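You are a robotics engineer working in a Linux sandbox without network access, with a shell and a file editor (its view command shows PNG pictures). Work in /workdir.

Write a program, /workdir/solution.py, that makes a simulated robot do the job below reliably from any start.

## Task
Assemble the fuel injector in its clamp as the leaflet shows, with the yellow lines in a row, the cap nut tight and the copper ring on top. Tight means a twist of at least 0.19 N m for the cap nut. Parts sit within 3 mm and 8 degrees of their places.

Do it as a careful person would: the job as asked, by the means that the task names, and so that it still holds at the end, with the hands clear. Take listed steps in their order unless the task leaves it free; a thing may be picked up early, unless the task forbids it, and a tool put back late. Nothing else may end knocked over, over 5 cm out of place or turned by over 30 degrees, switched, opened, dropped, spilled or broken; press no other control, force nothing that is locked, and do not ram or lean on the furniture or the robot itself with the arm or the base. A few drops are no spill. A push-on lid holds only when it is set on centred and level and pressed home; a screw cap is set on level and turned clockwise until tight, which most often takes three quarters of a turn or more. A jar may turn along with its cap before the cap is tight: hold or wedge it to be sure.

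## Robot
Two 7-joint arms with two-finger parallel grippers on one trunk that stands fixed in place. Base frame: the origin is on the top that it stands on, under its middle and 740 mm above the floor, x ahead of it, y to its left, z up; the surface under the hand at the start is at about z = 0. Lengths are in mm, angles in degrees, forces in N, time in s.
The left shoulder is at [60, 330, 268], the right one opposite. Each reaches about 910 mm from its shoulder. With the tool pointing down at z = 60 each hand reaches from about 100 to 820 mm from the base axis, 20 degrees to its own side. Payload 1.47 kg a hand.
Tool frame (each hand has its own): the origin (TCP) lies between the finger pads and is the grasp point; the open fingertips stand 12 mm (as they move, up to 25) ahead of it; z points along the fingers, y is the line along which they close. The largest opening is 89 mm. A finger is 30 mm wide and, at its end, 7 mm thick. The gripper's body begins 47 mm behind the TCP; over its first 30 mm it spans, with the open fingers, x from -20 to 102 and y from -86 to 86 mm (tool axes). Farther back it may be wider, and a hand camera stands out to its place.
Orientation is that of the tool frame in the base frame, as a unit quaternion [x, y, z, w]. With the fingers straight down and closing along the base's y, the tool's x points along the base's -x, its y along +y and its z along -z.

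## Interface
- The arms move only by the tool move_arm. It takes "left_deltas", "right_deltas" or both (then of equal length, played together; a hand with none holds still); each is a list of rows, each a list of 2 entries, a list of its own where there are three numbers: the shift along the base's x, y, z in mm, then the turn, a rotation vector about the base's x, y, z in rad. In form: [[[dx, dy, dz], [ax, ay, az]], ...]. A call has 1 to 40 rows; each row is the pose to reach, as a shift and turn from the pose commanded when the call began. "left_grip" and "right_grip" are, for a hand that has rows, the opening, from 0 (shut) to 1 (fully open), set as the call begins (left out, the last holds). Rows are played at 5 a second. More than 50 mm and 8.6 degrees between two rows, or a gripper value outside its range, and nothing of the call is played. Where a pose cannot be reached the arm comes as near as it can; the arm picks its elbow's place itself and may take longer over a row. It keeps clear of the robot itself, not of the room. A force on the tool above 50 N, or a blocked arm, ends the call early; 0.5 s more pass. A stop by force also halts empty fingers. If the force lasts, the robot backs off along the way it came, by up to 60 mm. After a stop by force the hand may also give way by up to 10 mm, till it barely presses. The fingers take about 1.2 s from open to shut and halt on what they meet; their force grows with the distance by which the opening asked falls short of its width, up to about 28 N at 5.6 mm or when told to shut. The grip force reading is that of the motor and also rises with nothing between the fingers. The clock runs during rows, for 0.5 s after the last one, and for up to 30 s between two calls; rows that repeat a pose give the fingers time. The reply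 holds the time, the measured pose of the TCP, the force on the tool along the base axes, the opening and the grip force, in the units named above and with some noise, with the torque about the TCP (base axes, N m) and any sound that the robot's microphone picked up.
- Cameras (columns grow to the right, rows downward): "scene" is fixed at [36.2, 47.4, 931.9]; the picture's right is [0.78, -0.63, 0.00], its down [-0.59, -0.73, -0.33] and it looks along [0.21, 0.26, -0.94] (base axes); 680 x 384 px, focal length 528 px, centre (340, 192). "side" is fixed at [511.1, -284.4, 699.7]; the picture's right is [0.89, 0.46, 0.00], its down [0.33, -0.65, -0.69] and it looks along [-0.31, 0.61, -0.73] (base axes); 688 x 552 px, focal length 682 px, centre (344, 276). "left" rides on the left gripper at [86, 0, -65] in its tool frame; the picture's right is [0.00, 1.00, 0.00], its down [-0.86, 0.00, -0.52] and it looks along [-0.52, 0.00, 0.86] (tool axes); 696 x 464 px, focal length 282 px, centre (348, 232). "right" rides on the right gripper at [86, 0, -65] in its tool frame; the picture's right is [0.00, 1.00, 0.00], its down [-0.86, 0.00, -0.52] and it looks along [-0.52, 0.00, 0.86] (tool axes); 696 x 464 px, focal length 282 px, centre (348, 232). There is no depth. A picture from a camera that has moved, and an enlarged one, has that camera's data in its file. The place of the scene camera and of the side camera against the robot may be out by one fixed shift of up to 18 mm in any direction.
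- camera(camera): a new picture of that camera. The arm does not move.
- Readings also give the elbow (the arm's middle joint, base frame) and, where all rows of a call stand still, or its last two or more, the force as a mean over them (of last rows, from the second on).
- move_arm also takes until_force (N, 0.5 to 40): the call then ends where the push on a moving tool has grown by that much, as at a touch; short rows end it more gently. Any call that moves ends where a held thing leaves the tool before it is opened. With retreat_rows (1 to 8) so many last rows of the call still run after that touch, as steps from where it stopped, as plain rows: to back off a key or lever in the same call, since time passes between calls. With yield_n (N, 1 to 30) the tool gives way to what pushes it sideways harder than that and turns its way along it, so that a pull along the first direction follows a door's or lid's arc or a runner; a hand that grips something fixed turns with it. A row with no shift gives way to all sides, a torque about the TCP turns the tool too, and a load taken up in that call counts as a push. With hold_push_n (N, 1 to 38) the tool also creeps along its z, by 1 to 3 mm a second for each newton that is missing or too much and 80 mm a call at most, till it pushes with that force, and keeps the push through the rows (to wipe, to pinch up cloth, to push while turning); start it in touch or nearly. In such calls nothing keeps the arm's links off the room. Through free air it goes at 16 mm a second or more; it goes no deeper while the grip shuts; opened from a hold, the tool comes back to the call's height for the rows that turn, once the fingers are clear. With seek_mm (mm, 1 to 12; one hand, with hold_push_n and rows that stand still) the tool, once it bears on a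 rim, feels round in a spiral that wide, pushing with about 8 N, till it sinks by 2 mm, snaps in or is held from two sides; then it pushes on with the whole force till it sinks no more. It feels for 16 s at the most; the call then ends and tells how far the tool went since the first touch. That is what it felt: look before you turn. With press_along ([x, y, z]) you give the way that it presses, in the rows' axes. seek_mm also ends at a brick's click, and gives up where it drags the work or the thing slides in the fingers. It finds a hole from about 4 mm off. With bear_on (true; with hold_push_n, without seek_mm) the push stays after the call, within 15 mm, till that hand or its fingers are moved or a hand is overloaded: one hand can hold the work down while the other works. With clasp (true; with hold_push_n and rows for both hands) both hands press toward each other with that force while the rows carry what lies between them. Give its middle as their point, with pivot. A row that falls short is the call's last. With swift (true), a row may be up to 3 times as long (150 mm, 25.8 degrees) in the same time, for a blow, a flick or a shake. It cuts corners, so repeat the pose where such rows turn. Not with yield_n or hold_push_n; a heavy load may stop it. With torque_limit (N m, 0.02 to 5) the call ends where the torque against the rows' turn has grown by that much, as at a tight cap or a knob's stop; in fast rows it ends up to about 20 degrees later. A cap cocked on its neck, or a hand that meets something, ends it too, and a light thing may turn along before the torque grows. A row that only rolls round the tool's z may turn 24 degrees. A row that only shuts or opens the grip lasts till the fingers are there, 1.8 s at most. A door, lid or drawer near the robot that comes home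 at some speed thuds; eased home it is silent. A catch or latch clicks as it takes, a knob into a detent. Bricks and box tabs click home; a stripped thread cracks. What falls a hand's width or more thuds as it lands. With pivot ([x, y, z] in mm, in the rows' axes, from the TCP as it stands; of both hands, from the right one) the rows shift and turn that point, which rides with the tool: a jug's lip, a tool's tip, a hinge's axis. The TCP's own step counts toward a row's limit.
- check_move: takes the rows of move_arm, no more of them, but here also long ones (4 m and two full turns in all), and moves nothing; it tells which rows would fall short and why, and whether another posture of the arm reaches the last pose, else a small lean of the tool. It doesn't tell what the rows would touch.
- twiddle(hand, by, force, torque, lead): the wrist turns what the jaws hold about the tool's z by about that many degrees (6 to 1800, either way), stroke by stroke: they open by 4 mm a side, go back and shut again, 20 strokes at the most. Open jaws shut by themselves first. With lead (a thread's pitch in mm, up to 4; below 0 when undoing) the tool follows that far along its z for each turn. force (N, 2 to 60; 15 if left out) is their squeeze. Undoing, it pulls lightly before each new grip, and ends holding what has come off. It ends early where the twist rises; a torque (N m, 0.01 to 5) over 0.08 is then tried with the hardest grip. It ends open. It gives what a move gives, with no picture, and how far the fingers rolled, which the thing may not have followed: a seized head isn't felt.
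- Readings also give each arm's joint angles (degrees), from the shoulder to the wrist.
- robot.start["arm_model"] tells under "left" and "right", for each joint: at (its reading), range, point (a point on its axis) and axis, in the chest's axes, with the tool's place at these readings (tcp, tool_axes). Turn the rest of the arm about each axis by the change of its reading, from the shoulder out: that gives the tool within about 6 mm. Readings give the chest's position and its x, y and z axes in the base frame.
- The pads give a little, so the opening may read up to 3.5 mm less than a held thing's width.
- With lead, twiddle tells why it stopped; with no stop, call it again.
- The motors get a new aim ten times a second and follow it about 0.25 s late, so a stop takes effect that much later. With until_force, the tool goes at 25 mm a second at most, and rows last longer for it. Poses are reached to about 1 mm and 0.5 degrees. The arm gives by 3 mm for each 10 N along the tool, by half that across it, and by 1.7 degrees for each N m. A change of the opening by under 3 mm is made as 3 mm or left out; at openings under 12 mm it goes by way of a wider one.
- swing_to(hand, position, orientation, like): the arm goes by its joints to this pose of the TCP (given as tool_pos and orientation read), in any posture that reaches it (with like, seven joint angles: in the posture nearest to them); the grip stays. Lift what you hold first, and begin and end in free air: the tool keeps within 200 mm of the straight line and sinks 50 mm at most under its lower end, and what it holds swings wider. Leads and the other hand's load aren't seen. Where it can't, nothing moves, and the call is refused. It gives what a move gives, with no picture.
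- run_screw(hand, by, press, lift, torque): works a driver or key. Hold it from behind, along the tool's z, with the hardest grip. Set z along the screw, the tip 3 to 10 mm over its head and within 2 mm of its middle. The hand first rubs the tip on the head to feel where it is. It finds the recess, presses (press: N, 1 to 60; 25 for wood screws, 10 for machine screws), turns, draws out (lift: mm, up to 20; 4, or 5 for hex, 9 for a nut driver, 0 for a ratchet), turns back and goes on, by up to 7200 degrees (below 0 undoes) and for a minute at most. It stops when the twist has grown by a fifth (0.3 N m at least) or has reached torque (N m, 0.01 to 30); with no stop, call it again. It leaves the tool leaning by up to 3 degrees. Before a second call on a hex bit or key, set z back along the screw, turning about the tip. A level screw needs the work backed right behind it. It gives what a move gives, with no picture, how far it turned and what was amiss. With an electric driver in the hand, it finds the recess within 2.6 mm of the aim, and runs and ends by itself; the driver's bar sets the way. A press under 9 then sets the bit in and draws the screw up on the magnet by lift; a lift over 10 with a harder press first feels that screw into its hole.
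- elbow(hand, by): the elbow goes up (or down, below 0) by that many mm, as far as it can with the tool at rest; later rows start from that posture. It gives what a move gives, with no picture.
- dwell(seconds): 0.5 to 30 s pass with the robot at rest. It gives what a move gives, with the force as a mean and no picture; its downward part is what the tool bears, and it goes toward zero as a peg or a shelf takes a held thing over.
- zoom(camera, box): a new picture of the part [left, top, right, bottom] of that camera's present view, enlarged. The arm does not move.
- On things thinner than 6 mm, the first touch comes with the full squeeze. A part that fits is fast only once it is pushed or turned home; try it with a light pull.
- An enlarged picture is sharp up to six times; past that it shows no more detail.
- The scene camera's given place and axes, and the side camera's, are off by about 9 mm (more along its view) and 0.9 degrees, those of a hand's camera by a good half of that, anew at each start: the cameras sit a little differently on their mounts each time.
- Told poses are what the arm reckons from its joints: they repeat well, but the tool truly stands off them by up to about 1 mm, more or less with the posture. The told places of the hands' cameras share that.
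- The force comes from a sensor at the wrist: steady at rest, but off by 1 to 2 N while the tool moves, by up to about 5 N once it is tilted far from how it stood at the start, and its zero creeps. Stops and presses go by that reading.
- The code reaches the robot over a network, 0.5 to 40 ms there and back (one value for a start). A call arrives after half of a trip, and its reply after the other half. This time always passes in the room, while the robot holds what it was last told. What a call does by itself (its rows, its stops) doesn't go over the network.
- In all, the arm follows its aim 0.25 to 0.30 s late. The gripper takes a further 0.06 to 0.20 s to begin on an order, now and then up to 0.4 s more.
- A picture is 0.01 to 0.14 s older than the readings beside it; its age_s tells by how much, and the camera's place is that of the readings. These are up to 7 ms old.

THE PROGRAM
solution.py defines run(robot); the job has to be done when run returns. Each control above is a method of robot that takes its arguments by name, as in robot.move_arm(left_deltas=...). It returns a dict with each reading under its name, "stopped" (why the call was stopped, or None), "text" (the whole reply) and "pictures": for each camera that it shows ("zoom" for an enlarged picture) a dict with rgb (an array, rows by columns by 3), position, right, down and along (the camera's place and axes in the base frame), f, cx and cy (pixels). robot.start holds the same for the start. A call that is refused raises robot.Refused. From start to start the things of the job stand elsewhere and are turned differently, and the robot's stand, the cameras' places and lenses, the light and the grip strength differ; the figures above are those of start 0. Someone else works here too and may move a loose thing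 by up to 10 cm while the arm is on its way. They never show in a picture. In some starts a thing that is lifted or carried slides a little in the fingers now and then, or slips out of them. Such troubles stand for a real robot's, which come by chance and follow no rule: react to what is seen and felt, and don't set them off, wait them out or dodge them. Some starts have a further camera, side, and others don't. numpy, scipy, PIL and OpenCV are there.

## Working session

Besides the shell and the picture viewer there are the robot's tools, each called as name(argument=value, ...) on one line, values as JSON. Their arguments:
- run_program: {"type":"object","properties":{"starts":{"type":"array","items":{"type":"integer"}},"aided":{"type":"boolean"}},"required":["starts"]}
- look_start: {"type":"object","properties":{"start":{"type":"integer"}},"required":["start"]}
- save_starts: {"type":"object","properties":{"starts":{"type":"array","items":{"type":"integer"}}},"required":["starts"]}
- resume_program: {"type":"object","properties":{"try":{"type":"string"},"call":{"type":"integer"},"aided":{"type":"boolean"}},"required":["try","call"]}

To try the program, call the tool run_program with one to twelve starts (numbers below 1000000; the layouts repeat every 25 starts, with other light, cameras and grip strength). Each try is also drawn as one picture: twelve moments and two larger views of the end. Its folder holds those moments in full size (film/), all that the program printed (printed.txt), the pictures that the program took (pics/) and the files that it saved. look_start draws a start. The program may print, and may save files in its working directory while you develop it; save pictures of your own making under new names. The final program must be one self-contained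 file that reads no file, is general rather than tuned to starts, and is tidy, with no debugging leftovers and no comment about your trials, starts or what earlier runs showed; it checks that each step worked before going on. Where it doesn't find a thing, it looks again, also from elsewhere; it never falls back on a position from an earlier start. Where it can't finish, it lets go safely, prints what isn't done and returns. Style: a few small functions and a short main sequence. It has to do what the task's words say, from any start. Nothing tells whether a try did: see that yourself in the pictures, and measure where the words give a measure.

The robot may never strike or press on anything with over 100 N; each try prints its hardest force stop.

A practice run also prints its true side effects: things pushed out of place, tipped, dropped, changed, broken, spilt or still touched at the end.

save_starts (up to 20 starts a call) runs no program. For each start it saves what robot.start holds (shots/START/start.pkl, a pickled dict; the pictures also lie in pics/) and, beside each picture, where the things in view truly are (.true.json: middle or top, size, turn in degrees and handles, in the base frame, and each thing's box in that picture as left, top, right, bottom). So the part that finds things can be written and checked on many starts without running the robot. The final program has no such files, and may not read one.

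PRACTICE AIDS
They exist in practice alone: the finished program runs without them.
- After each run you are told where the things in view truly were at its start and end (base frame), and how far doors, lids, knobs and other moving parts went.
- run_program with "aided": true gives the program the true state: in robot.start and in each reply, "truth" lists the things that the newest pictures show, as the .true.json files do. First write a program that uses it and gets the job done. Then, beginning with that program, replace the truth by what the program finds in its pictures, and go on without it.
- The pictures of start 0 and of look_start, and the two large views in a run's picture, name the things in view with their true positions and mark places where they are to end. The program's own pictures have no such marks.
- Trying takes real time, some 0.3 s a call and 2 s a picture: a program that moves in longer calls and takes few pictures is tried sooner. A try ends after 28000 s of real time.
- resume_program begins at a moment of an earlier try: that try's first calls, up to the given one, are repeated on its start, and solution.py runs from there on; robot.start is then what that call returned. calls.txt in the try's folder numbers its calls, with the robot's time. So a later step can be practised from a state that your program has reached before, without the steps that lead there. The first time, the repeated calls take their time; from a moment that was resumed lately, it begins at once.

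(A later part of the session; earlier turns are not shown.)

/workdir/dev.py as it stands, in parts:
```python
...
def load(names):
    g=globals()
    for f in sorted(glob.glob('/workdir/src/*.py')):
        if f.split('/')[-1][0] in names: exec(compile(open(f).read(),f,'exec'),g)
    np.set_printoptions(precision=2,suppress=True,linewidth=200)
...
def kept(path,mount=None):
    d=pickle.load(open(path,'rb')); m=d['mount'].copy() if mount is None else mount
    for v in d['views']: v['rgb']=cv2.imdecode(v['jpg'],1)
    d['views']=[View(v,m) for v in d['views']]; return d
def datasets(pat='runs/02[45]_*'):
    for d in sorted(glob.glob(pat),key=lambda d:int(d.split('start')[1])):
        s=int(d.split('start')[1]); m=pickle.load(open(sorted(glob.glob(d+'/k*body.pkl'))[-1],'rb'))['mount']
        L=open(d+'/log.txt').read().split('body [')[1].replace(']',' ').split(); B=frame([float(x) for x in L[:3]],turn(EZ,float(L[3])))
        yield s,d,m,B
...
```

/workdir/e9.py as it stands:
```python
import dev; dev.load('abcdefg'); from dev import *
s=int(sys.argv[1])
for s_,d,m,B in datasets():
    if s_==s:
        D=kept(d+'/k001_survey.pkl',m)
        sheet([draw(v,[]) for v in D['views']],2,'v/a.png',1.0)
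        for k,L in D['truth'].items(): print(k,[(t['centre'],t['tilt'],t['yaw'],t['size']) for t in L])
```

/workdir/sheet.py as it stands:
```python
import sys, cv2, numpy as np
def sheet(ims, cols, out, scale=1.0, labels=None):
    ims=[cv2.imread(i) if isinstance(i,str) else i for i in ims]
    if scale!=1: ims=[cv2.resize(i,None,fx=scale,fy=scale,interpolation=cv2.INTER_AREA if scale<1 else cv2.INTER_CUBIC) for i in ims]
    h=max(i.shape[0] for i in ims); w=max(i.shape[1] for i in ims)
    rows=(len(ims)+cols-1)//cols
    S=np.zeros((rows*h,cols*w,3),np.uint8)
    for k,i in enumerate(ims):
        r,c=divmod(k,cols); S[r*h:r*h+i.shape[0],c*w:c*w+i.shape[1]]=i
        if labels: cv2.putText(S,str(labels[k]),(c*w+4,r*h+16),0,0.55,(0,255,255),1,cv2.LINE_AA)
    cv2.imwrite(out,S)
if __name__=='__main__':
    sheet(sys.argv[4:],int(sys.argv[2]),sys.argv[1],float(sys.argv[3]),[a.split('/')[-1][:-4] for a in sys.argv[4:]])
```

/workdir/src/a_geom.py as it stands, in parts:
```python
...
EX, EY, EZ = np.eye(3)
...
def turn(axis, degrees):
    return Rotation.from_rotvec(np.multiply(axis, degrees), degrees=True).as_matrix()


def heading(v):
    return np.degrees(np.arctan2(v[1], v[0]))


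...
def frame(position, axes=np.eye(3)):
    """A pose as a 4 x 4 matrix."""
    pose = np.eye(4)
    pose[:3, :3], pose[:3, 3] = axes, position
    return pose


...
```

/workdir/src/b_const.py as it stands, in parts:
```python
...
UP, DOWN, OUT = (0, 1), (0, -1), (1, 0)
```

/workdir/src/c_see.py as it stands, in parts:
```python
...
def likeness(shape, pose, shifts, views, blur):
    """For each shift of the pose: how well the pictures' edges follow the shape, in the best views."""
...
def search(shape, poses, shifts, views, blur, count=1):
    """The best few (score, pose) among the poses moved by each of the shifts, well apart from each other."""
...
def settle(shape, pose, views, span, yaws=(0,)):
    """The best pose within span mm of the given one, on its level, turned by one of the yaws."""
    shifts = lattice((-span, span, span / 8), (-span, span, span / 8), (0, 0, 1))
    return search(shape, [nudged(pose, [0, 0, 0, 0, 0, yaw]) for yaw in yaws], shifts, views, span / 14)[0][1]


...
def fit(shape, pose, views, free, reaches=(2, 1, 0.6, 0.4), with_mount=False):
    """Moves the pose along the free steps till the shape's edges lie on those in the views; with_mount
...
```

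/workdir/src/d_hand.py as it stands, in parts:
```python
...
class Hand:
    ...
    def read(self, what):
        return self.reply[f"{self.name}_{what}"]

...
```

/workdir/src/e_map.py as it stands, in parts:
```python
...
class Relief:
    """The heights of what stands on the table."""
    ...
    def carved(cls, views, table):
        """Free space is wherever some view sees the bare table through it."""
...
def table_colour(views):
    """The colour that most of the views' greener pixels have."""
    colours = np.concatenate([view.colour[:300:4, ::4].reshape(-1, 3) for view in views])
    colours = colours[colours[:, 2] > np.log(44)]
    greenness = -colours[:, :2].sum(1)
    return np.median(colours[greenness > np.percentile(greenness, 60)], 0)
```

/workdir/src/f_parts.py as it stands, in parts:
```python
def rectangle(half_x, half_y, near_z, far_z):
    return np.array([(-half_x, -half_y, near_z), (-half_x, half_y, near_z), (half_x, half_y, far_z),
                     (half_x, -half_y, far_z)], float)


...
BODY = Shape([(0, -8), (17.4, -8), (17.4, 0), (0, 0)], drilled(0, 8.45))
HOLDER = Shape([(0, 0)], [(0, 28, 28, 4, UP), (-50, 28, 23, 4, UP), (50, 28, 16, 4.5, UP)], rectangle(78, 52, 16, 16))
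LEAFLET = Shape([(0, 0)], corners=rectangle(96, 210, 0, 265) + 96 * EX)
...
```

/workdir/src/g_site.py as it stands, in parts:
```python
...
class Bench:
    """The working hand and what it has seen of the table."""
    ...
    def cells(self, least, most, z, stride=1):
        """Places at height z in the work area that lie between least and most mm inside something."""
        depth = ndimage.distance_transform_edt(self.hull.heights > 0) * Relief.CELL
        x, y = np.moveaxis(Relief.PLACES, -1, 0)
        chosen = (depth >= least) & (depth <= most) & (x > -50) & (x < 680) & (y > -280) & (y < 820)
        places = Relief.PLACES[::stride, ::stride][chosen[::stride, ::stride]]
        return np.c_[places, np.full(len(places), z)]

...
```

run_program(starts=[39,40,41,42,43,44,45,46,47,48,49], aided=true)

```text
start 39: the program ran to its end; ended at 137 s after 75 calls; force stops 0; side effects: none; picture: runs/026_start39/film.png
truly, at the start (base frame, mm): spacer sleeve middle [399.0, 160.0, 7.0], turned 16.0 degrees; spring middle [390.0, 200.0, 16.0], turned -169.0 degrees; thrust piece middle [326.0, 319.0, 20.0], turned 161.0 degrees; dowel pin middle [257.0, 441.0, 19.0], turned -133.0 degrees; stop disc middle [209.0, 316.0, 6.0], turned -38.0 degrees; nozzle needle middle [325.0, 514.0, 31.0], turned -133.0 degrees; nozzle middle [417.0, 365.0, 30.0], turned 170.0 degrees; copper ring middle [377.0, 89.0, 18.0], turned -115.0 degrees; cap nut middle [295.0, 131.0, 22.0], turned -152.0 degrees; ring peg middle [377.0, 89.0, 11.0], turned -115.0 degrees; valve bonnet middle [285.0, -149.0, 23.0], turned -101.0 degrees; corroded disc middle [386.0, -209.0, 37.0], turned -101.0 degrees
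truly, at the end (base frame, mm): spacer sleeve middle [399.0, 160.0, 7.0], turned 16.0 degrees; spring middle [390.0, 200.0, 16.0], turned -169.0 degrees; thrust piece middle [326.0, 319.0, 20.0], turned 161.0 degrees; dowel pin middle [291.0, 478.0, 19.0], turned -133.0 degrees; dowel pin middle [257.0, 441.0, 19.0], turned -133.0 degrees; stop disc middle [209.0, 316.0, 6.0], turned -38.0 degrees; nozzle needle middle [325.0, 514.0, 31.0], turned -133.0 degrees; nozzle middle [417.0, 365.0, 30.0], turned 170.0 degrees; copper ring middle [377.0, 89.0, 18.0], turned -115.0 degrees; cap nut middle [295.0, 131.0, 22.0], turned -152.0 degrees; parts holder middle [312.0, 459.0, 14.0], turned -133.0 degrees; valve leaflet middle [497.0, -504.0, 133.0], turned -101.0 degrees; new disc middle [250.0, -280.0, 37.0], turned -101.0 degrees; injector leaflet middle [614.0, 285.0, 133.0], turned -99.0 degrees; corroded disc middle [386.0, -209.0, 37.0], turned -101.0 degrees; valve bonnet middle [285.0, -149.0, 23.0], turned -101.0 degrees

start 40: the program ran to its end; ended at 132 s after 74 calls; force stops 0; side effects: none; picture: runs/026_start40/film.png
truly, at the start (base frame, mm): spacer sleeve middle [415.0, 521.0, 7.0], turned 171.0 degrees; spring middle [307.0, 500.0, 16.0], turned 15.0 degrees; thrust piece middle [473.0, 137.0, 10.0], turned 91.0 degrees; dowel pin middle [442.0, 408.0, 19.0], turned -96.0 degrees; stop disc middle [215.0, 338.0, 6.0], turned -161.0 degrees; nozzle needle middle [452.0, 507.0, 31.0], turned -96.0 degrees; nozzle middle [218.0, 239.0, 30.0], turned 109.0 degrees; copper ring middle [311.0, 130.0, 18.0], turned -76.0 degrees; cap nut middle [446.0, 201.0, 22.0], turned -167.0 degrees; injector leaflet middle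 [630.0, 205.0, 133.0], turned -92.0 degrees; ring peg middle [311.0, 130.0, 11.0], turned -76.0 degrees; valve bonnet middle [343.0, -149.0, 23.0], turned -97.0 degrees; corroded disc middle [447.0, -202.0, 37.0], turned -97.0 degrees; parts holder middle [475.0, 455.0, 14.0], turned -96.0 degrees; new disc middle [317.0, -282.0, 37.0], turned -97.0 degrees
truly, at the end (base frame, mm): spacer sleeve middle [415.0, 521.0, 7.0], turned 171.0 degrees; spring middle [307.0, 500.0, 16.0], turned 15.0 degrees; thrust piece middle [473.0, 137.0, 10.0], turned 91.0 degrees; dowel pin middle [447.0, 458.0, 19.0], turned -96.0 degrees; dowel pin middle [442.0, 408.0, 19.0], turned -96.0 degrees; stop disc middle [215.0, 338.0, 6.0], turned -161.0 degrees; nozzle needle middle [452.0, 507.0, 31.0], turned -96.0 degrees; nozzle middle [218.0, 239.0, 30.0], turned 109.0 degrees; copper ring middle [311.0, 130.0, 18.0], turned -76.0 degrees; cap nut middle [446.0, 201.0, 22.0], turned -167.0 degrees; parts holder middle [475.0, 455.0, 14.0], turned -96.0 degrees; new disc middle [317.0, -282.0, 37.0], turned -97.0 degrees; valve leaflet middle [578.0, -490.0, 133.0], turned -97.0 degrees; ring peg middle [311.0, 130.0, 11.0], turned -76.0 degrees; corroded disc middle [447.0, -202.0, 37.0], turned -97.0 degrees; valve bonnet middle [343.0, -149.0, 23.0], turned -97.0 degrees

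start 41: the program ran to its end; ended at 128 s after 73 calls; force stops 0; side effects: none; picture: runs/026_start41/film.png
truly, at the start (base frame, mm): spacer sleeve middle [496.0, 532.0, 7.0], turned -2.0 degrees; spring middle [522.0, 210.0, 16.0], turned -96.0 degrees; thrust piece middle [512.0, 90.0, 10.0], turned -39.0 degrees; dowel pin middle [313.0, 410.0, 19.0], turned -126.0 degrees; dowel pin middle [283.0, 370.0, 19.0], turned -126.0 degrees; stop disc middle [515.0, 258.0, 6.0], turned 102.0 degrees; nozzle needle middle [342.0, 451.0, 31.0], turned -126.0 degrees; nozzle middle [369.0, 117.0, 30.0], turned 100.0 degrees; copper ring middle [256.0, 11.0, 18.0], turned -132.0 degrees; cap nut middle [269.0, 130.0, 22.0], turned 154.0 degrees; ring peg middle [256.0, 11.0, 11.0], turned -132.0 degrees; parts holder middle [335.0, 394.0, 14.0], turned -126.0 degrees; injector leaflet middle [648.0, 124.0, 133.0], turned -99.0 degrees; valve bonnet middle [345.0, -174.0, 23.0], turned -100.0 degrees; corroded disc middle [447.0, -232.0, 37.0], turned -100.0 degrees
truly, at the end (base frame, mm): spacer sleeve middle [496.0, 532.0, 7.0], turned -2.0 degrees; spring middle [522.0, 210.0, 16.0], turned -96.0 degrees; thrust piece middle [512.0, 90.0, 10.0], turned -39.0 degrees; dowel pin middle [313.0, 410.0, 19.0], turned -126.0 degrees; dowel pin middle [283.0, 370.0, 19.0], turned -126.0 degrees; stop disc middle [515.0, 258.0, 6.0], turned 102.0 degrees; nozzle needle middle [342.0, 451.0, 31.0], turned -126.0 degrees; nozzle middle [369.0, 117.0, 30.0], turned 100.0 degrees; copper ring middle [256.0, 11.0, 18.0], turned -132.0 degrees; cap nut middle [269.0, 130.0, 22.0], turned 154.0 degrees; parts holder middle [335.0, 394.0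, 14.0], turned -126.0 degrees; new disc middle [313.0, -306.0, 37.0], turned -100.0 degrees; valve leaflet middle [564.0, -525.0, 133.0], turned -100.0 degrees; corroded disc middle [447.0, -232.0, 37.0], turned -100.0 degrees; valve bonnet middle [345.0, -174.0, 23.0], turned -100.0 degrees; scrap tray middle [260.0, -682.0, 15.0], turned -100.0 degrees

start 42: the program ran to its end; ended at 129 s after 73 calls; force stops 0; side effects: none; picture: runs/026_start42/film.png
truly, at the start (base frame, mm): spacer sleeve middle [472.0, 514.0, 7.0], turned 8.0 degrees; spring middle [308.0, 562.0, 16.0], turned 143.0 degrees; thrust piece middle [225.0, 348.0, 10.0], turned -143.0 degrees; dowel pin middle [346.0, 423.0, 19.0], turned -100.0 degrees; dowel pin middle [337.0, 373.0, 19.0], turned -100.0 degrees; stop disc middle [482.0, 303.0, 6.0], turned -51.0 degrees; nozzle needle middle [355.0, 472.0, 31.0], turned -100.0 degrees; nozzle middle [248.0, 292.0, 30.0], turned -70.0 degrees; copper ring middle [361.0, 128.0, 18.0], turned -91.0 degrees; cap nut middle [464.0, 129.0, 22.0], turned -46.0 degrees; parts holder middle [373.0, 418.0, 14.0], turned -100.0 degrees; ring peg middle [361.0, 128.0, 11.0], turned -91.0 degrees; valve bonnet middle [342.0, -155.0, 23.0], turned -94.0 degrees; injector leaflet middle [634.0, 241.0, 133.0], turned -93.0 degrees; corroded disc middle [449.0, -203.0, 37.0], turned -94.0 degrees
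truly, at the end (base frame, mm): spacer sleeve middle [472.0, 514.0, 7.0], turned 8.0 degrees; spring middle [308.0, 562.0, 16.0], turned 143.0 degrees; thrust piece middle [225.0, 348.0, 10.0], turned -143.0 degrees; dowel pin middle [346.0, 423.0, 19.0], turned -100.0 degrees; dowel pin middle [337.0, 373.0, 19.0], turned -100.0 degrees; stop disc middle [482.0, 303.0, 6.0], turned -51.0 degrees; nozzle needle middle [355.0, 472.0, 31.0], turned -100.0 degrees; nozzle middle [248.0, 292.0, 30.0], turned -70.0 degrees; copper ring middle [361.0, 128.0, 18.0], turned -91.0 degrees; cap nut middle [464.0, 129.0, 22.0], turned -46.0 degrees; parts holder middle [373.0, 418.0, 14.0], turned -100.0 degrees; new disc middle [323.0, -289.0, 37.0], turned -94.0 degrees; valve leaflet middle [593.0, -483.0, 133.0], turned -94.0 degrees; corroded disc middle [449.0, -203.0, 37.0], turned -94.0 degrees; valve bonnet middle [342.0, -155.0, 23.0], turned -94.0 degrees; scrap tray middle [306.0, -669.0, 15.0], turned -94.0 degrees

start 43: the program ran to its end; ended at 151 s after 77 calls; force stops 0; side effects: none; picture: runs/026_start43/film.png
truly, at the start (base frame, mm): spacer sleeve middle [372.0, 284.0, 7.0], turned 57.0 degrees; spring middle [419.0, 454.0, 16.0], turned 28.0 degrees; thrust piece middle [423.0, 164.0, 10.0], turned 11.0 degrees; dowel pin middle [193.0, 510.0, 19.0], turned -116.0 degrees; dowel pin middle [171.0, 465.0, 19.0], turned -116.0 degrees; stop disc middle [435.0, 313.0, 6.0], turned -19.0 degrees; nozzle needle middle [215.0, 555.0, 31.0], turned -116.0 degrees; nozzle middle [195.0, 355.0, 30.0], turned -6.0 degrees; copper ring middle [238.0, 161.0, 18.0], turned -109.0 degrees; cap nut middle [191.0, 246.0, 22.0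], turned 60.0 degrees; valve bonnet middle [287.0, -82.0, 23.0], turned -95.0 degrees; corroded disc middle [393.0, -131.0, 37.0], turned -95.0 degrees; ring peg middle [238.0, 161.0, 11.0], turned -109.0 degrees; parts holder middle [218.0, 498.0, 14.0], turned -116.0 degrees; injector leaflet middle [575.0, 215.0, 133.0], turned -93.0 degrees; new disc middle [265.0, -215.0, 37.0], turned -95.0 degrees
truly, at the end (base frame, mm): spacer sleeve middle [372.0, 284.0, 7.0], turned 57.0 degrees; spring middle [419.0, 454.0, 16.0], turned 28.0 degrees; thrust piece middle [423.0, 164.0, 10.0], turned 11.0 degrees; dowel pin middle [193.0, 510.0, 19.0], turned -116.0 degrees; stop disc middle [435.0, 313.0, 6.0], turned -19.0 degrees; nozzle needle middle [215.0, 555.0, 31.0], turned -116.0 degrees; nozzle middle [195.0, 355.0, 30.0], turned -6.0 degrees; copper ring middle [238.0, 161.0, 18.0], turned -109.0 degrees; cap nut middle [191.0, 246.0, 22.0], turned 60.0 degrees; parts holder middle [218.0, 498.0, 14.0], turned -116.0 degrees; valve leaflet middle [532.0, -415.0, 133.0], turned -95.0 degrees; new disc middle [265.0, -215.0, 37.0], turned -95.0 degrees; scrap tray middle [242.0, -595.0, 15.0], turned -95.0 degrees; ring peg middle [238.0, 161.0, 11.0], turned -109.0 degrees; corroded disc middle [393.0, -131.0, 37.0], turned -95.0 degrees; valve bonnet middle [287.0, -82.0, 23.0], turned -95.0 degrees

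start 44: the program ran to its end; ended at 152 s after 76 calls; force stops 0; side effects: none; picture: runs/026_start44/film.png
truly, at the start (base frame, mm): spacer sleeve middle [416.0, 442.0, 7.0], turned -83.0 degrees; spring middle [176.0, 543.0, 16.0], turned -42.0 degrees; thrust piece middle [213.0, 154.0, 10.0], turned -123.0 degrees; dowel pin middle [288.0, 504.0, 19.0], turned -110.0 degrees; dowel pin middle [271.0, 457.0, 19.0], turned -110.0 degrees; stop disc middle [338.0, 204.0, 6.0], turned 158.0 degrees; nozzle needle middle [305.0, 551.0, 31.0], turned -110.0 degrees; nozzle middle [288.0, 146.0, 30.0], turned 76.0 degrees; copper ring middle [245.0, 59.0, 18.0], turned -67.0 degrees; cap nut middle [171.0, 382.0, 22.0], turned 129.0 degrees; ring peg middle [245.0, 59.0, 11.0], turned -67.0 degrees; valve bonnet middle [283.0, -96.0, 23.0], turned -94.0 degrees; corroded disc middle [390.0, -142.0, 37.0], turned -94.0 degrees; injector leaflet middle [556.0, 288.0, 133.0], turned -91.0 degrees; new disc middle [265.0, -230.0, 37.0], turned -94.0 degrees
truly, at the end (base frame, mm): spacer sleeve middle [416.0, 442.0, 7.0], turned -83.0 degrees; spring middle [176.0, 543.0, 16.0], turned -42.0 degrees; thrust piece middle [213.0, 154.0, 10.0], turned -123.0 degrees; dowel pin middle [288.0, 504.0, 19.0], turned -110.0 degrees; dowel pin middle [271.0, 457.0, 19.0], turned -110.0 degrees; stop disc middle [338.0, 204.0, 6.0], turned 158.0 degrees; nozzle needle middle [305.0, 551.0, 31.0], turned -110.0 degrees; nozzle middle [288.0, 146.0, 30.0], turned 76.0 degrees; copper ring middle [245.0, 59.0, 18.0], turned -67.0 degrees; cap nut middle [171.0, 382.0, 22.0], turned 129.0 degrees; parts holder middle [314.0, 495.0, 14.0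], turned -110.0 degrees; valve leaflet middle [537.0, -422.0, 133.0], turned -94.0 degrees; new disc middle [265.0, -230.0, 37.0], turned -94.0 degrees; scrap tray middle [251.0, -610.0, 15.0], turned -94.0 degrees; corroded disc middle [390.0, -142.0, 37.0], turned -94.0 degrees; valve bonnet middle [283.0, -96.0, 23.0], turned -94.0 degrees

start 45: the program ran to its end; ended at 139 s after 75 calls; force stops 0; side effects: none; picture: runs/026_start45/film.png
truly, at the start (base frame, mm): spacer sleeve middle [383.0, 472.0, 23.0], turned -16.0 degrees; spring middle [199.0, 597.0, 16.0], turned -90.0 degrees; thrust piece middle [212.0, 368.0, 10.0], turned -64.0 degrees; dowel pin middle [306.0, 541.0, 19.0], turned -83.0 degrees; dowel pin middle [311.0, 491.0, 19.0], turned -83.0 degrees; stop disc middle [208.0, 295.0, 6.0], turned 122.0 degrees; nozzle needle middle [300.0, 590.0, 31.0], turned -83.0 degrees; nozzle middle [326.0, 163.0, 30.0], turned -70.0 degrees; copper ring middle [225.0, 223.0, 18.0], turned -108.0 degrees; cap nut middle [391.0, 407.0, 22.0], turned -118.0 degrees; injector leaflet middle [562.0, 249.0, 133.0], turned -93.0 degrees; valve bonnet middle [317.0, -75.0, 23.0], turned -91.0 degrees; corroded disc middle [426.0, -117.0, 37.0], turned -91.0 degrees; ring peg middle [225.0, 223.0, 11.0], turned -108.0 degrees
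truly, at the end (base frame, mm): spacer sleeve middle [383.0, 472.0, 23.0], turned -16.0 degrees; spring middle [199.0, 597.0, 16.0], turned -90.0 degrees; thrust piece middle [212.0, 368.0, 10.0], turned -64.0 degrees; dowel pin middle [306.0, 541.0, 19.0], turned -83.0 degrees; dowel pin middle [311.0, 491.0, 19.0], turned -83.0 degrees; stop disc middle [208.0, 295.0, 6.0], turned 122.0 degrees; nozzle needle middle [300.0, 590.0, 31.0], turned -83.0 degrees; nozzle middle [326.0, 163.0, 30.0], turned -70.0 degrees; copper ring middle [225.0, 223.0, 18.0], turned -108.0 degrees; cap nut middle [391.0, 407.0, 22.0], turned -118.0 degrees; parts holder middle [333.0, 544.0, 14.0], turned -83.0 degrees; new disc middle [305.0, -210.0, 37.0], turned -91.0 degrees; valve leaflet middle [586.0, -390.0, 133.0], turned -91.0 degrees; scrap tray middle [309.0, -590.0, 15.0], turned -91.0 degrees; ring peg middle [225.0, 223.0, 11.0], turned -108.0 degrees; corroded disc middle [426.0, -117.0, 37.0], turned -91.0 degrees

start 46: the program ran to its end; ended at 142 s after 77 calls; force stops 0; side effects: none; picture: runs/026_start46/film.png
truly, at the start (base frame, mm): spacer sleeve middle [191.0, 543.0, 7.0], turned 160.0 degrees; spring middle [177.0, 278.0, 16.0], turned 56.0 degrees; thrust piece middle [358.0, 269.0, 10.0], turned -99.0 degrees; dowel pin middle [304.0, 523.0, 19.0], turned -104.0 degrees; dowel pin middle [291.0, 475.0, 19.0], turned -104.0 degrees; stop disc middle [135.0, 158.0, 6.0], turned 76.0 degrees; nozzle needle middle [316.0, 572.0, 31.0], turned -104.0 degrees; nozzle middle [244.0, 211.0, 30.0], turned -66.0 degrees; copper ring middle [317.0, 195.0, 18.0], turned -104.0 degrees; cap nut middle [132.0, 86.0, 22.0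], turned -72.0 degrees; valve bonnet middle [296.0, -68.0, 23.0], turned -92.0 degrees; ring peg middle [317.0, 195.0, 11.0], turned -104.0 degrees; corroded disc middle [405.0, -111.0, 37.0], turned -92.0 degrees; injector leaflet middle [538.0, 310.0, 133.0], turned -92.0 degrees; new disc middle [282.0, -203.0, 37.0], turned -92.0 degrees
truly, at the end (base frame, mm): spacer sleeve middle [191.0, 543.0, 7.0], turned 160.0 degrees; spring middle [177.0, 278.0, 16.0], turned 56.0 degrees; thrust piece middle [358.0, 269.0, 10.0], turned -99.0 degrees; dowel pin middle [304.0, 523.0, 19.0], turned -104.0 degrees; dowel pin middle [291.0, 475.0, 19.0], turned -104.0 degrees; stop disc middle [135.0, 158.0, 6.0], turned 76.0 degrees; nozzle needle middle [316.0, 572.0, 31.0], turned -104.0 degrees; nozzle middle [244.0, 211.0, 30.0], turned -66.0 degrees; copper ring middle [317.0, 195.0, 18.0], turned -104.0 degrees; cap nut middle [132.0, 86.0, 22.0], turned -72.0 degrees; parts holder middle [331.0, 516.0, 14.0], turned -104.0 degrees; valve leaflet middle [560.0, -386.0, 133.0], turned -92.0 degrees; new disc middle [282.0, -203.0, 37.0], turned -92.0 degrees; scrap tray middle [280.0, -583.0, 15.0], turned -92.0 degrees; ring peg middle [317.0, 195.0, 11.0], turned -104.0 degrees; injector leaflet middle [538.0, 310.0, 133.0], turned -92.0 degrees

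start 47: the program ran to its end; ended at 143 s after 76 calls; force stops 0; side effects: none; picture: runs/026_start47/film.png
truly, at the start (base frame, mm): spacer sleeve middle [363.0, 455.0, 7.0], turned -161.0 degrees; spring middle [176.0, 433.0, 16.0], turned 6.0 degrees; thrust piece middle [344.0, 586.0, 10.0], turned 33.0 degrees; dowel pin middle [274.0, 451.0, 19.0], turned -92.0 degrees; dowel pin middle [273.0, 401.0, 19.0], turned -92.0 degrees; stop disc middle [296.0, 180.0, 6.0], turned 63.0 degrees; nozzle needle middle [276.0, 501.0, 31.0], turned -92.0 degrees; nozzle middle [410.0, 31.0, 30.0], turned 146.0 degrees; copper ring middle [379.0, 193.0, 18.0], turned -115.0 degrees; cap nut middle [191.0, 270.0, 22.0], turned 128.0 degrees; injector leaflet middle [543.0, 307.0, 133.0], turned -79.0 degrees; parts holder middle [302.0, 450.0, 14.0], turned -92.0 degrees; ring peg middle [379.0, 193.0, 11.0], turned -115.0 degrees; valve bonnet middle [355.0, -117.0, 23.0], turned -84.0 degrees; corroded disc middle [468.0, -145.0, 37.0], turned -84.0 degrees
truly, at the end (base frame, mm): spacer sleeve middle [363.0, 455.0, 7.0], turned -161.0 degrees; spring middle [176.0, 433.0, 16.0], turned 6.0 degrees; thrust piece middle [344.0, 586.0, 10.0], turned 33.0 degrees; dowel pin middle [274.0, 451.0, 19.0], turned -92.0 degrees; dowel pin middle [273.0, 401.0, 19.0], turned -92.0 degrees; stop disc middle [296.0, 180.0, 6.0], turned 63.0 degrees; nozzle needle middle [276.0, 501.0, 31.0], turned -92.0 degrees; nozzle middle [410.0, 31.0, 30.0], turned 146.0 degrees; copper ring middle [379.0, 193.0, 18.0], turned -115.0 degrees; cap nut middle [191.0, 270.0, 22.0], turned 128.0 degrees; parts holder middle [302.0, 450.0, 14.0], turned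 -92.0 degrees; injector leaflet middle [543.0, 307.0, 133.0], turned -79.0 degrees; new disc middle [359.0, -252.0, 37.0], turned -84.0 degrees; scrap tray middle [408.0, -629.0, 15.0], turned -84.0 degrees; ring peg middle [379.0, 193.0, 11.0], turned -115.0 degrees; valve bonnet middle [355.0, -117.0, 23.0], turned -84.0 degrees

start 48: the program ran to its end; ended at 145 s after 76 calls; force stops 0; side effects: none; picture: runs/026_start48/film.png
truly, at the start (base frame, mm): spacer sleeve middle [128.0, 544.0, 7.0], turned 2.0 degrees; spring middle [249.0, 181.0, 16.0], turned 19.0 degrees; thrust piece middle [367.0, 510.0, 10.0], turned 32.0 degrees; dowel pin middle [201.0, 466.0, 19.0], turned -87.0 degrees; dowel pin middle [203.0, 417.0, 19.0], turned -87.0 degrees; stop disc middle [366.0, 156.0, 6.0], turned -86.0 degrees; nozzle needle middle [198.0, 516.0, 31.0], turned -87.0 degrees; nozzle middle [360.0, 408.0, 30.0], turned 43.0 degrees; copper ring middle [172.0, 146.0, 18.0], turned -50.0 degrees; cap nut middle [197.0, 273.0, 22.0], turned -9.0 degrees; corroded disc middle [460.0, -122.0, 37.0], turned -82.0 degrees; valve bonnet middle [345.0, -97.0, 23.0], turned -82.0 degrees; parts holder middle [229.0, 468.0, 14.0], turned -87.0 degrees; new disc middle [354.0, -233.0, 37.0], turned -82.0 degrees
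truly, at the end (base frame, mm): spacer sleeve middle [128.0, 544.0, 7.0], turned 2.0 degrees; spring middle [249.0, 181.0, 16.0], turned 19.0 degrees; thrust piece middle [367.0, 510.0, 10.0], turned 32.0 degrees; dowel pin middle [203.0, 417.0, 19.0], turned -87.0 degrees; stop disc middle [366.0, 156.0, 6.0], turned -86.0 degrees; nozzle needle middle [198.0, 516.0, 31.0], turned -87.0 degrees; nozzle middle [360.0, 408.0, 30.0], turned 43.0 degrees; copper ring middle [172.0, 146.0, 18.0], turned -50.0 degrees; cap nut middle [197.0, 273.0, 22.0], turned -9.0 degrees; parts holder middle [229.0, 468.0, 14.0], turned -87.0 degrees; new disc middle [354.0, -233.0, 37.0], turned -82.0 degrees; scrap tray middle [416.0, -608.0, 15.0], turned -82.0 degrees; injector leaflet middle [523.0, 419.0, 133.0], turned -82.0 degrees; ring peg middle [172.0, 146.0, 11.0], turned -50.0 degrees; valve leaflet middle [659.0, -367.0, 133.0], turned -82.0 degrees; valve bonnet middle [345.0, -97.0, 23.0], turned -82.0 degrees

start 49: the program ran to its end; ended at 140 s after 75 calls; force stops 0; side effects: none; picture: runs/026_start49/film.png
truly, at the start (base frame, mm): spacer sleeve middle [414.0, 276.0, 7.0], turned -1.0 degrees; spring middle [343.0, 432.0, 16.0], turned 37.0 degrees; thrust piece middle [389.0, 442.0, 10.0], turned -45.0 degrees; dowel pin middle [218.0, 501.0, 19.0], turned -78.0 degrees; dowel pin middle [228.0, 452.0, 19.0], turned -78.0 degrees; stop disc middle [160.0, 301.0, 6.0], turned 139.0 degrees; nozzle needle middle [208.0, 550.0, 31.0], turned -78.0 degrees; nozzle middle [161.0, 414.0, 30.0], turned 118.0 degrees; copper ring middle [372.0, 184.0, 18.0], turned -72.0 degrees; cap nut middle [136.0, 212.0, 22.0], turned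 9.0 degrees; valve bonnet middle [360.0, -65.0, 23.0], turned -82.0 degrees; corroded disc middle [475.0, -89.0, 37.0], turned -82.0 degrees; ring peg middle [372.0, 184.0, 11.0], turned -72.0 degrees; new disc middle [370.0, -200.0, 37.0], turned -82.0 degrees; injector leaflet middle [530.0, 384.0, 133.0], turned -81.0 degrees; parts holder middle [246.0, 506.0, 14.0], turned -78.0 degrees
truly, at the end (base frame, mm): spacer sleeve middle [414.0, 276.0, 7.0], turned -1.0 degrees; spring middle [343.0, 432.0, 16.0], turned 37.0 degrees; thrust piece middle [389.0, 442.0, 10.0], turned -45.0 degrees; dowel pin middle [218.0, 501.0, 19.0], turned -78.0 degrees; dowel pin middle [228.0, 452.0, 19.0], turned -78.0 degrees; stop disc middle [160.0, 301.0, 6.0], turned 139.0 degrees; nozzle needle middle [208.0, 550.0, 31.0], turned -78.0 degrees; nozzle middle [161.0, 414.0, 30.0], turned 118.0 degrees; copper ring middle [372.0, 184.0, 18.0], turned -72.0 degrees; cap nut middle [136.0, 212.0, 22.0], turned 9.0 degrees; parts holder middle [246.0, 506.0, 14.0], turned -78.0 degrees; injector leaflet middle [530.0, 384.0, 133.0], turned -81.0 degrees; new disc middle [370.0, -200.0, 37.0], turned -82.0 degrees; scrap tray middle [434.0, -575.0, 15.0], turned -82.0 degrees; ring peg middle [372.0, 184.0, 11.0], turned -72.0 degrees; valve leaflet middle [676.0, -333.0, 133.0], turned -82.0 degrees
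```

```bash
cd /workdir && sed -i "s#runs/02\[45\]_\*#runs/02[456]_*#" dev.py && grep -h -v real runs/026*/log.txt | cut -c1-150 | tr -s ' ' ; python - <<'E'
import re
p='/workdir/src/f_parts.py'; s=open(p).read()
s=s.replace('[(0, 28, 28, 4, UP), (-50, 28, 23, 4, UP), (50, 28, 16, 4.5, UP)], rectangle(78, 52, 16, 16))','[(0, 28, 27.5, 4.4, UP), (-50, 28, 21.5, 4.4, UP), (50, 28, 16, 4.5, UP)],\n               rectangle(77.8, 51.9, 16, 16))')
open(p,'w').write(s)
E
python e9.py 39 >/dev/null; python -c "
import cv2; i=cv2.imread('/workdir/v/a.png'); cv2.imwrite('/workdir/v/a.png',i[:928])"
```

```text
body [340.98 257.76 100.4 ] 169.31 0.93 [-3.88 8.31 4.93 0.1 0.04 -0.03]
body [371.55 260.36 100.4 ] 172.94 0.92 [ 1.59 -5.37 -9. 0.55 0.55 -0.01]
body [393.17 233.4 100.4 ] 170.53 0.93 [-1.62 4.11 -1.75 0.16 -0.03 -0.5 ]
body [350.82 256.09 100.4 ] 175.97 0.86 [-0.34 5.02 3.08 -0.25 -0.23 0.05]
body [302.59 328.11 100.4 ] 175.21 0.87 [ 3.49 0.7 -0.3 0.06 -0.18 -0.04]
body [289.09 314.26 100.4 ] 176.34 0.86 [-0.63 3.7 -1.21 -0.29 0.3 0.35]
body [302.5 334.76 100.4 ] 179.28 0.9 [-0.33 -3.08 -4.26 -0.14 0.56 -0.31]
body [288.36 342.13 100.4 ] 178.28 0.94 [ 6.07 4.94 -7.27 0.02 0.2 0.19]
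body [291.46 288.15 100.4 ] -174.08 0.92 [-1.71 0.17 -3.12 -0.5 -0.04 -0.24]
body [269.12 305.77 100.4 ] -172.31 0.92 [ 3.62 -1.25 -4.41 -0.3 0.33 -0.33]
body [282.62 338.21 100.4 ] -171.77 0.87 [2.88 0.28 1.02 0.07 0.04 0.01]
```

View /workdir/v/a.png

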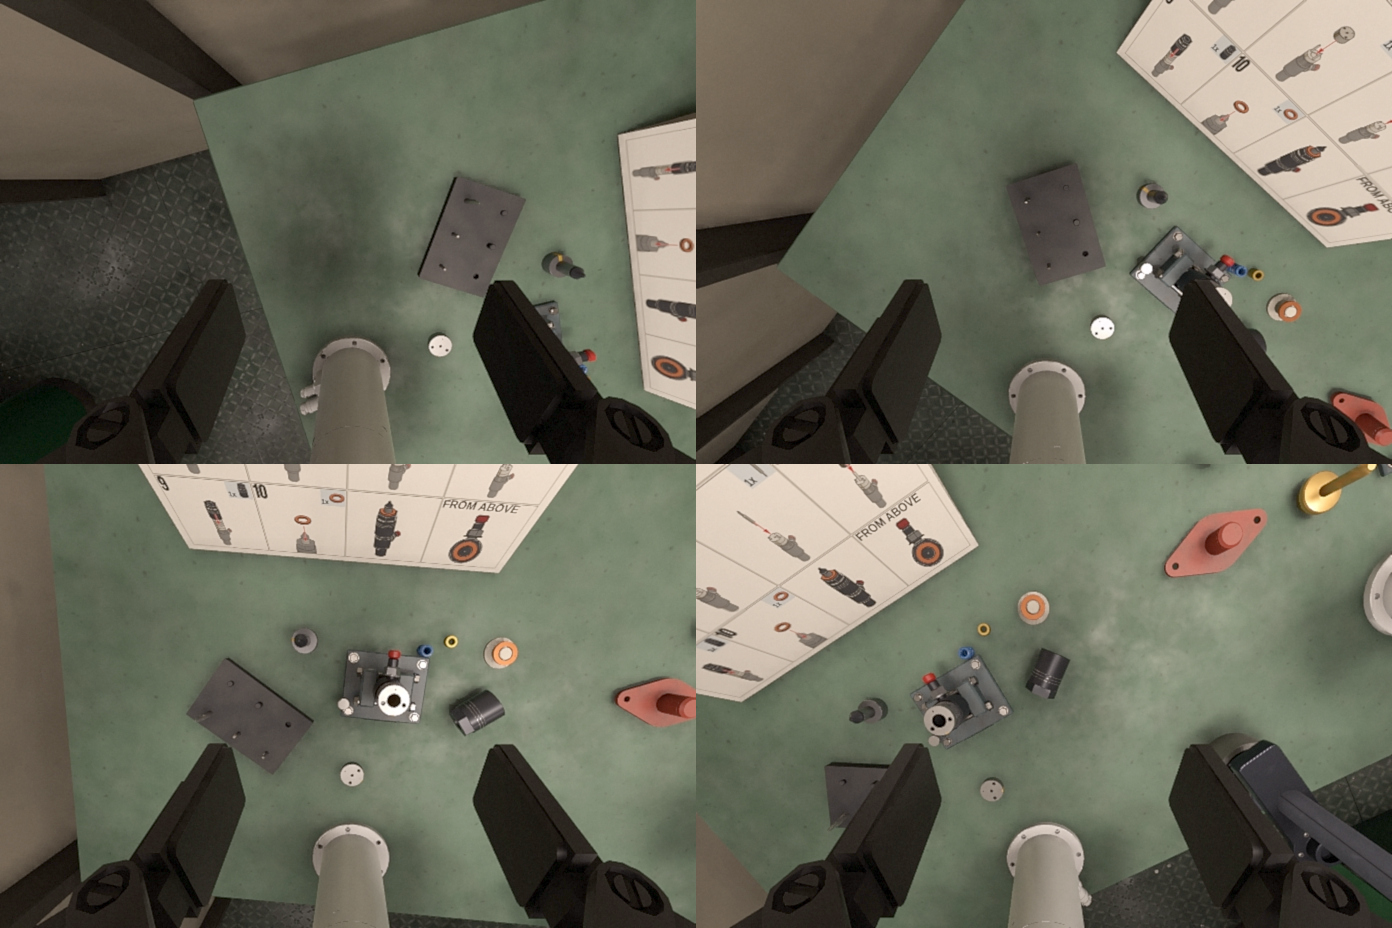

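```bash
cd /workdir && cat > e10.py <<'E'
import dev; dev.load('abcdefg'); from dev import *
class H: shoulder=np.array([60,330,268.])
def best_of(shape,found,views,span,yaws,blur=0.5):
    poses=[fit(shape,settle(shape,p,views,span,yaws),views,np.eye(6)[[0,1,5]],(4,2))[0] for _,p in found]
    sc=[likeness(shape,p,np.zeros((1,3)),views,blur)[0] for p in poses]
    return poses[int(np.argmax(sc))],np.array(sc)
out={}
for s,d,m,B in datasets():
    D=kept(d+'/k001_survey.pkl',m); T=D['truth']
    b=Bench(H); b.views=D['views']; b.table=table_colour(b.views); b.hull=Relief.carved(b.views,b.table)
    t0=time.time()
    c=b.cells(1,6,0,2); c=c[c[:,0]>B[0,3]]
    f=search(LEAFLET,[frame(0,turn(EZ,y)) for y in range(-30,31,4)],c,b.views,5,4)
    L,sl=best_of(LEAFLET,f,b.views,20,range(-3,4))
    t=T['injector leaflet'][0]; tl=frame([*t['centre'][:2],0],turn(EZ,t['yaw']+90))@frame([-96,0,0])
    e=np.linalg.inv(tl)@L; t1=time.time()
    f=search(HOLDER,[frame(0,turn(EZ,y)) for y in range(0,180,5)],b.cells(44,62,0,2),b.views,3,5)
    Hh,sh=best_of(HOLDER,f,b.views,6,[-2,0,2,178,180,182])
    t=T['parts holder'][0]; e2=np.linalg.inv(frame([*t['centre'][:2],0],turn(EZ,t['yaw'])))@Hh
    print(s,e[:2,3].round(1),round(heading(e[:3,0]),1),sl,'|',e2[:2,3].round(1),round(heading(e2[:3,0]),1),sh,round(t1-t0,1),round(time.time()-t1,1),flush=True)
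E
python e10.py
```

```text
25 [1.8 1.6] -0.4 [0.32 0.33 0.33 0.32] | [-0.2  0.5] -0.5 [0.6  0.23 0.32 0.21 0.22] 1.6 8.9
26 [-0.5  6.5] 0.4 [0.35 0.35 0.35 0.34] | [ 1.  -0.4] 0.4 [0.59 0.29 0.21 0.22 0.22] 1.8 6.6
27 [ 0.7 -0.8] -0.4 [0.34 0.34 0.34 0.33] | [ 1.  -0.9] 0.4 [0.61 0.34 0.27 0.23 0.18] 1.6 8.9
28 [-1.5  9. ] 0.6 [0.33 0.32 0.31 0.31] | [ 1.5 -0.8] 0.5 [0.58 0.3  0.2  0.2  0.17] 2.0 9.3
29 [ 0.3 -2.1] 0.4 [0.34 0.35 0.34 0.27] | [ 1.5 -1.1] 0.0 [0.62 0.23 0.22 0.37 0.28] 1.6 8.6
30 [-1.3 11.7] 0.3 [0.34 0.34 0.35 0.33] | [2.1 1.2] -0.0 [0.52 0.24 0.22 0.19 0.2 ] 1.9 9.8
31 [0.5 6.3] -0.1 [0.34 0.34 0.33 0.31] | [-0.1 -0.5] 0.4 [0.63 0.38 0.22 0.18 0.21] 1.6 8.9
32 [-0.4  6.7] 0.8 [0.34 0.34 0.33 0.25] | [0.3 0. ] -0.4 [0.56 0.2  0.22 0.21 0.22] 1.7 7.2
33 [-4.8 12. ] -0.0 [0.35 0.35 0.33 0.35] | [-0.7 -4.8] 0.0 [0.48 0.23 0.3  0.18 0.21] 1.7 7.8
34 [-0.3  7. ] -0.1 [0.34 0.35 0.34 0.35] | [ 1.2 -0.6] 0.3 [0.58 0.36 0.23 0.24 0.2 ] 1.7 9.1
35 [0.2 3.7] -0.1 [0.37 0.35 0.37 0.32] | [1.1 2.1] -0.1 [0.47 0.23 0.22 0.2  0.23] 1.6 8.6
36 [-1.2  6.8] -0.1 [0.34 0.33 0.33 0.26] | [ 1.2 -0.4] -0.3 [0.6  0.34 0.22 0.2  0.22] 1.6 8.1
37 [ 0.5 -1.4] -0.3 [0.33 0.33 0.33 0.27] | [-0.1  0.5] -0.3 [0.43 0.2  0.19 0.21 0.25] 1.7 8.8
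38 [-2.4  3.7] 0.3 [0.32 0.33 0.32 0.25] | [ 0.8 -2.6] -0.2 [0.62 0.36 0.25 0.21 0.23] 1.5 7.8
39 [0.9 7.5] -0.2 [0.32 0.32 0.32 0.29] | [0.9 1. ] 0.2 [0.51 0.19 0.26 0.2  0.22] 1.5 7.9
40 [1.3 2.4] -0.1 [0.34 0.34 0.34 0.28] | [2.  0.2] 0.2 [0.63 0.29 0.22 0.2  0.26] 1.6 7.6
41 [ 2.2 -1. ] -0.4 [0.3  0.3  0.3  0.26] | [0.4 0.4] -0.2 [0.49 0.23 0.18 0.18 0.18] 1.3 8.6
42 [2.3 5.3] 0.1 [0.32 0.32 0.32 0.26] | [0.4 0. ] -0.2 [0.47 0.21 0.26 0.23 0.23] 1.5 7.5
43 [-0.8 -1.8] -0.0 [0.35 0.35 0.35 0.33] | [ 1.8 -1.2] -0.2 [0.47 0.2  0.22 0.19 0.22] 1.5 5.7
44 [ 0.4 -1.5] -0.1 [0.35 0.35 0.35 0.31] | [0.2 1. ] 0.1 [0.58 0.25 0.2  0.21 0.21] 1.6 5.8
45 [-0.9  9.5] 0.1 [0.35 0.35 0.35 0.35] | [ 2.  -0.9] -0.4 [0.5  0.24 0.22 0.3  0.17] 1.5 5.6
46 [-0.2  1.6] -0.2 [0.35 0.35 0.35 0.32] | [ 1.1 -0.2] -0.6 [0.57 0.24 0.19 0.21 0.19] 1.6 6.0
47 [-0.3  6. ] 0.3 [0.36 0.35 0.37 0.29] | [ 0.9 -0.5] 0.0 [0.47 0.24 0.22 0.17 0.17] 1.9 7.8
48 [0.1 3. ] 0.2 [0.35 0.35 0.35 0.31] | [ 1.  -0.9] -0.2 [0.47 0.23 0.24 0.21 0.21] 1.7 7.6
49 [-0.1  2.2] 0.4 [0.34 0.34 0.33 0.25] | [-0.9  0.2] -0.3 [0.43 0.24 0.2  0.21 0.2 ] 1.7 7.0
```

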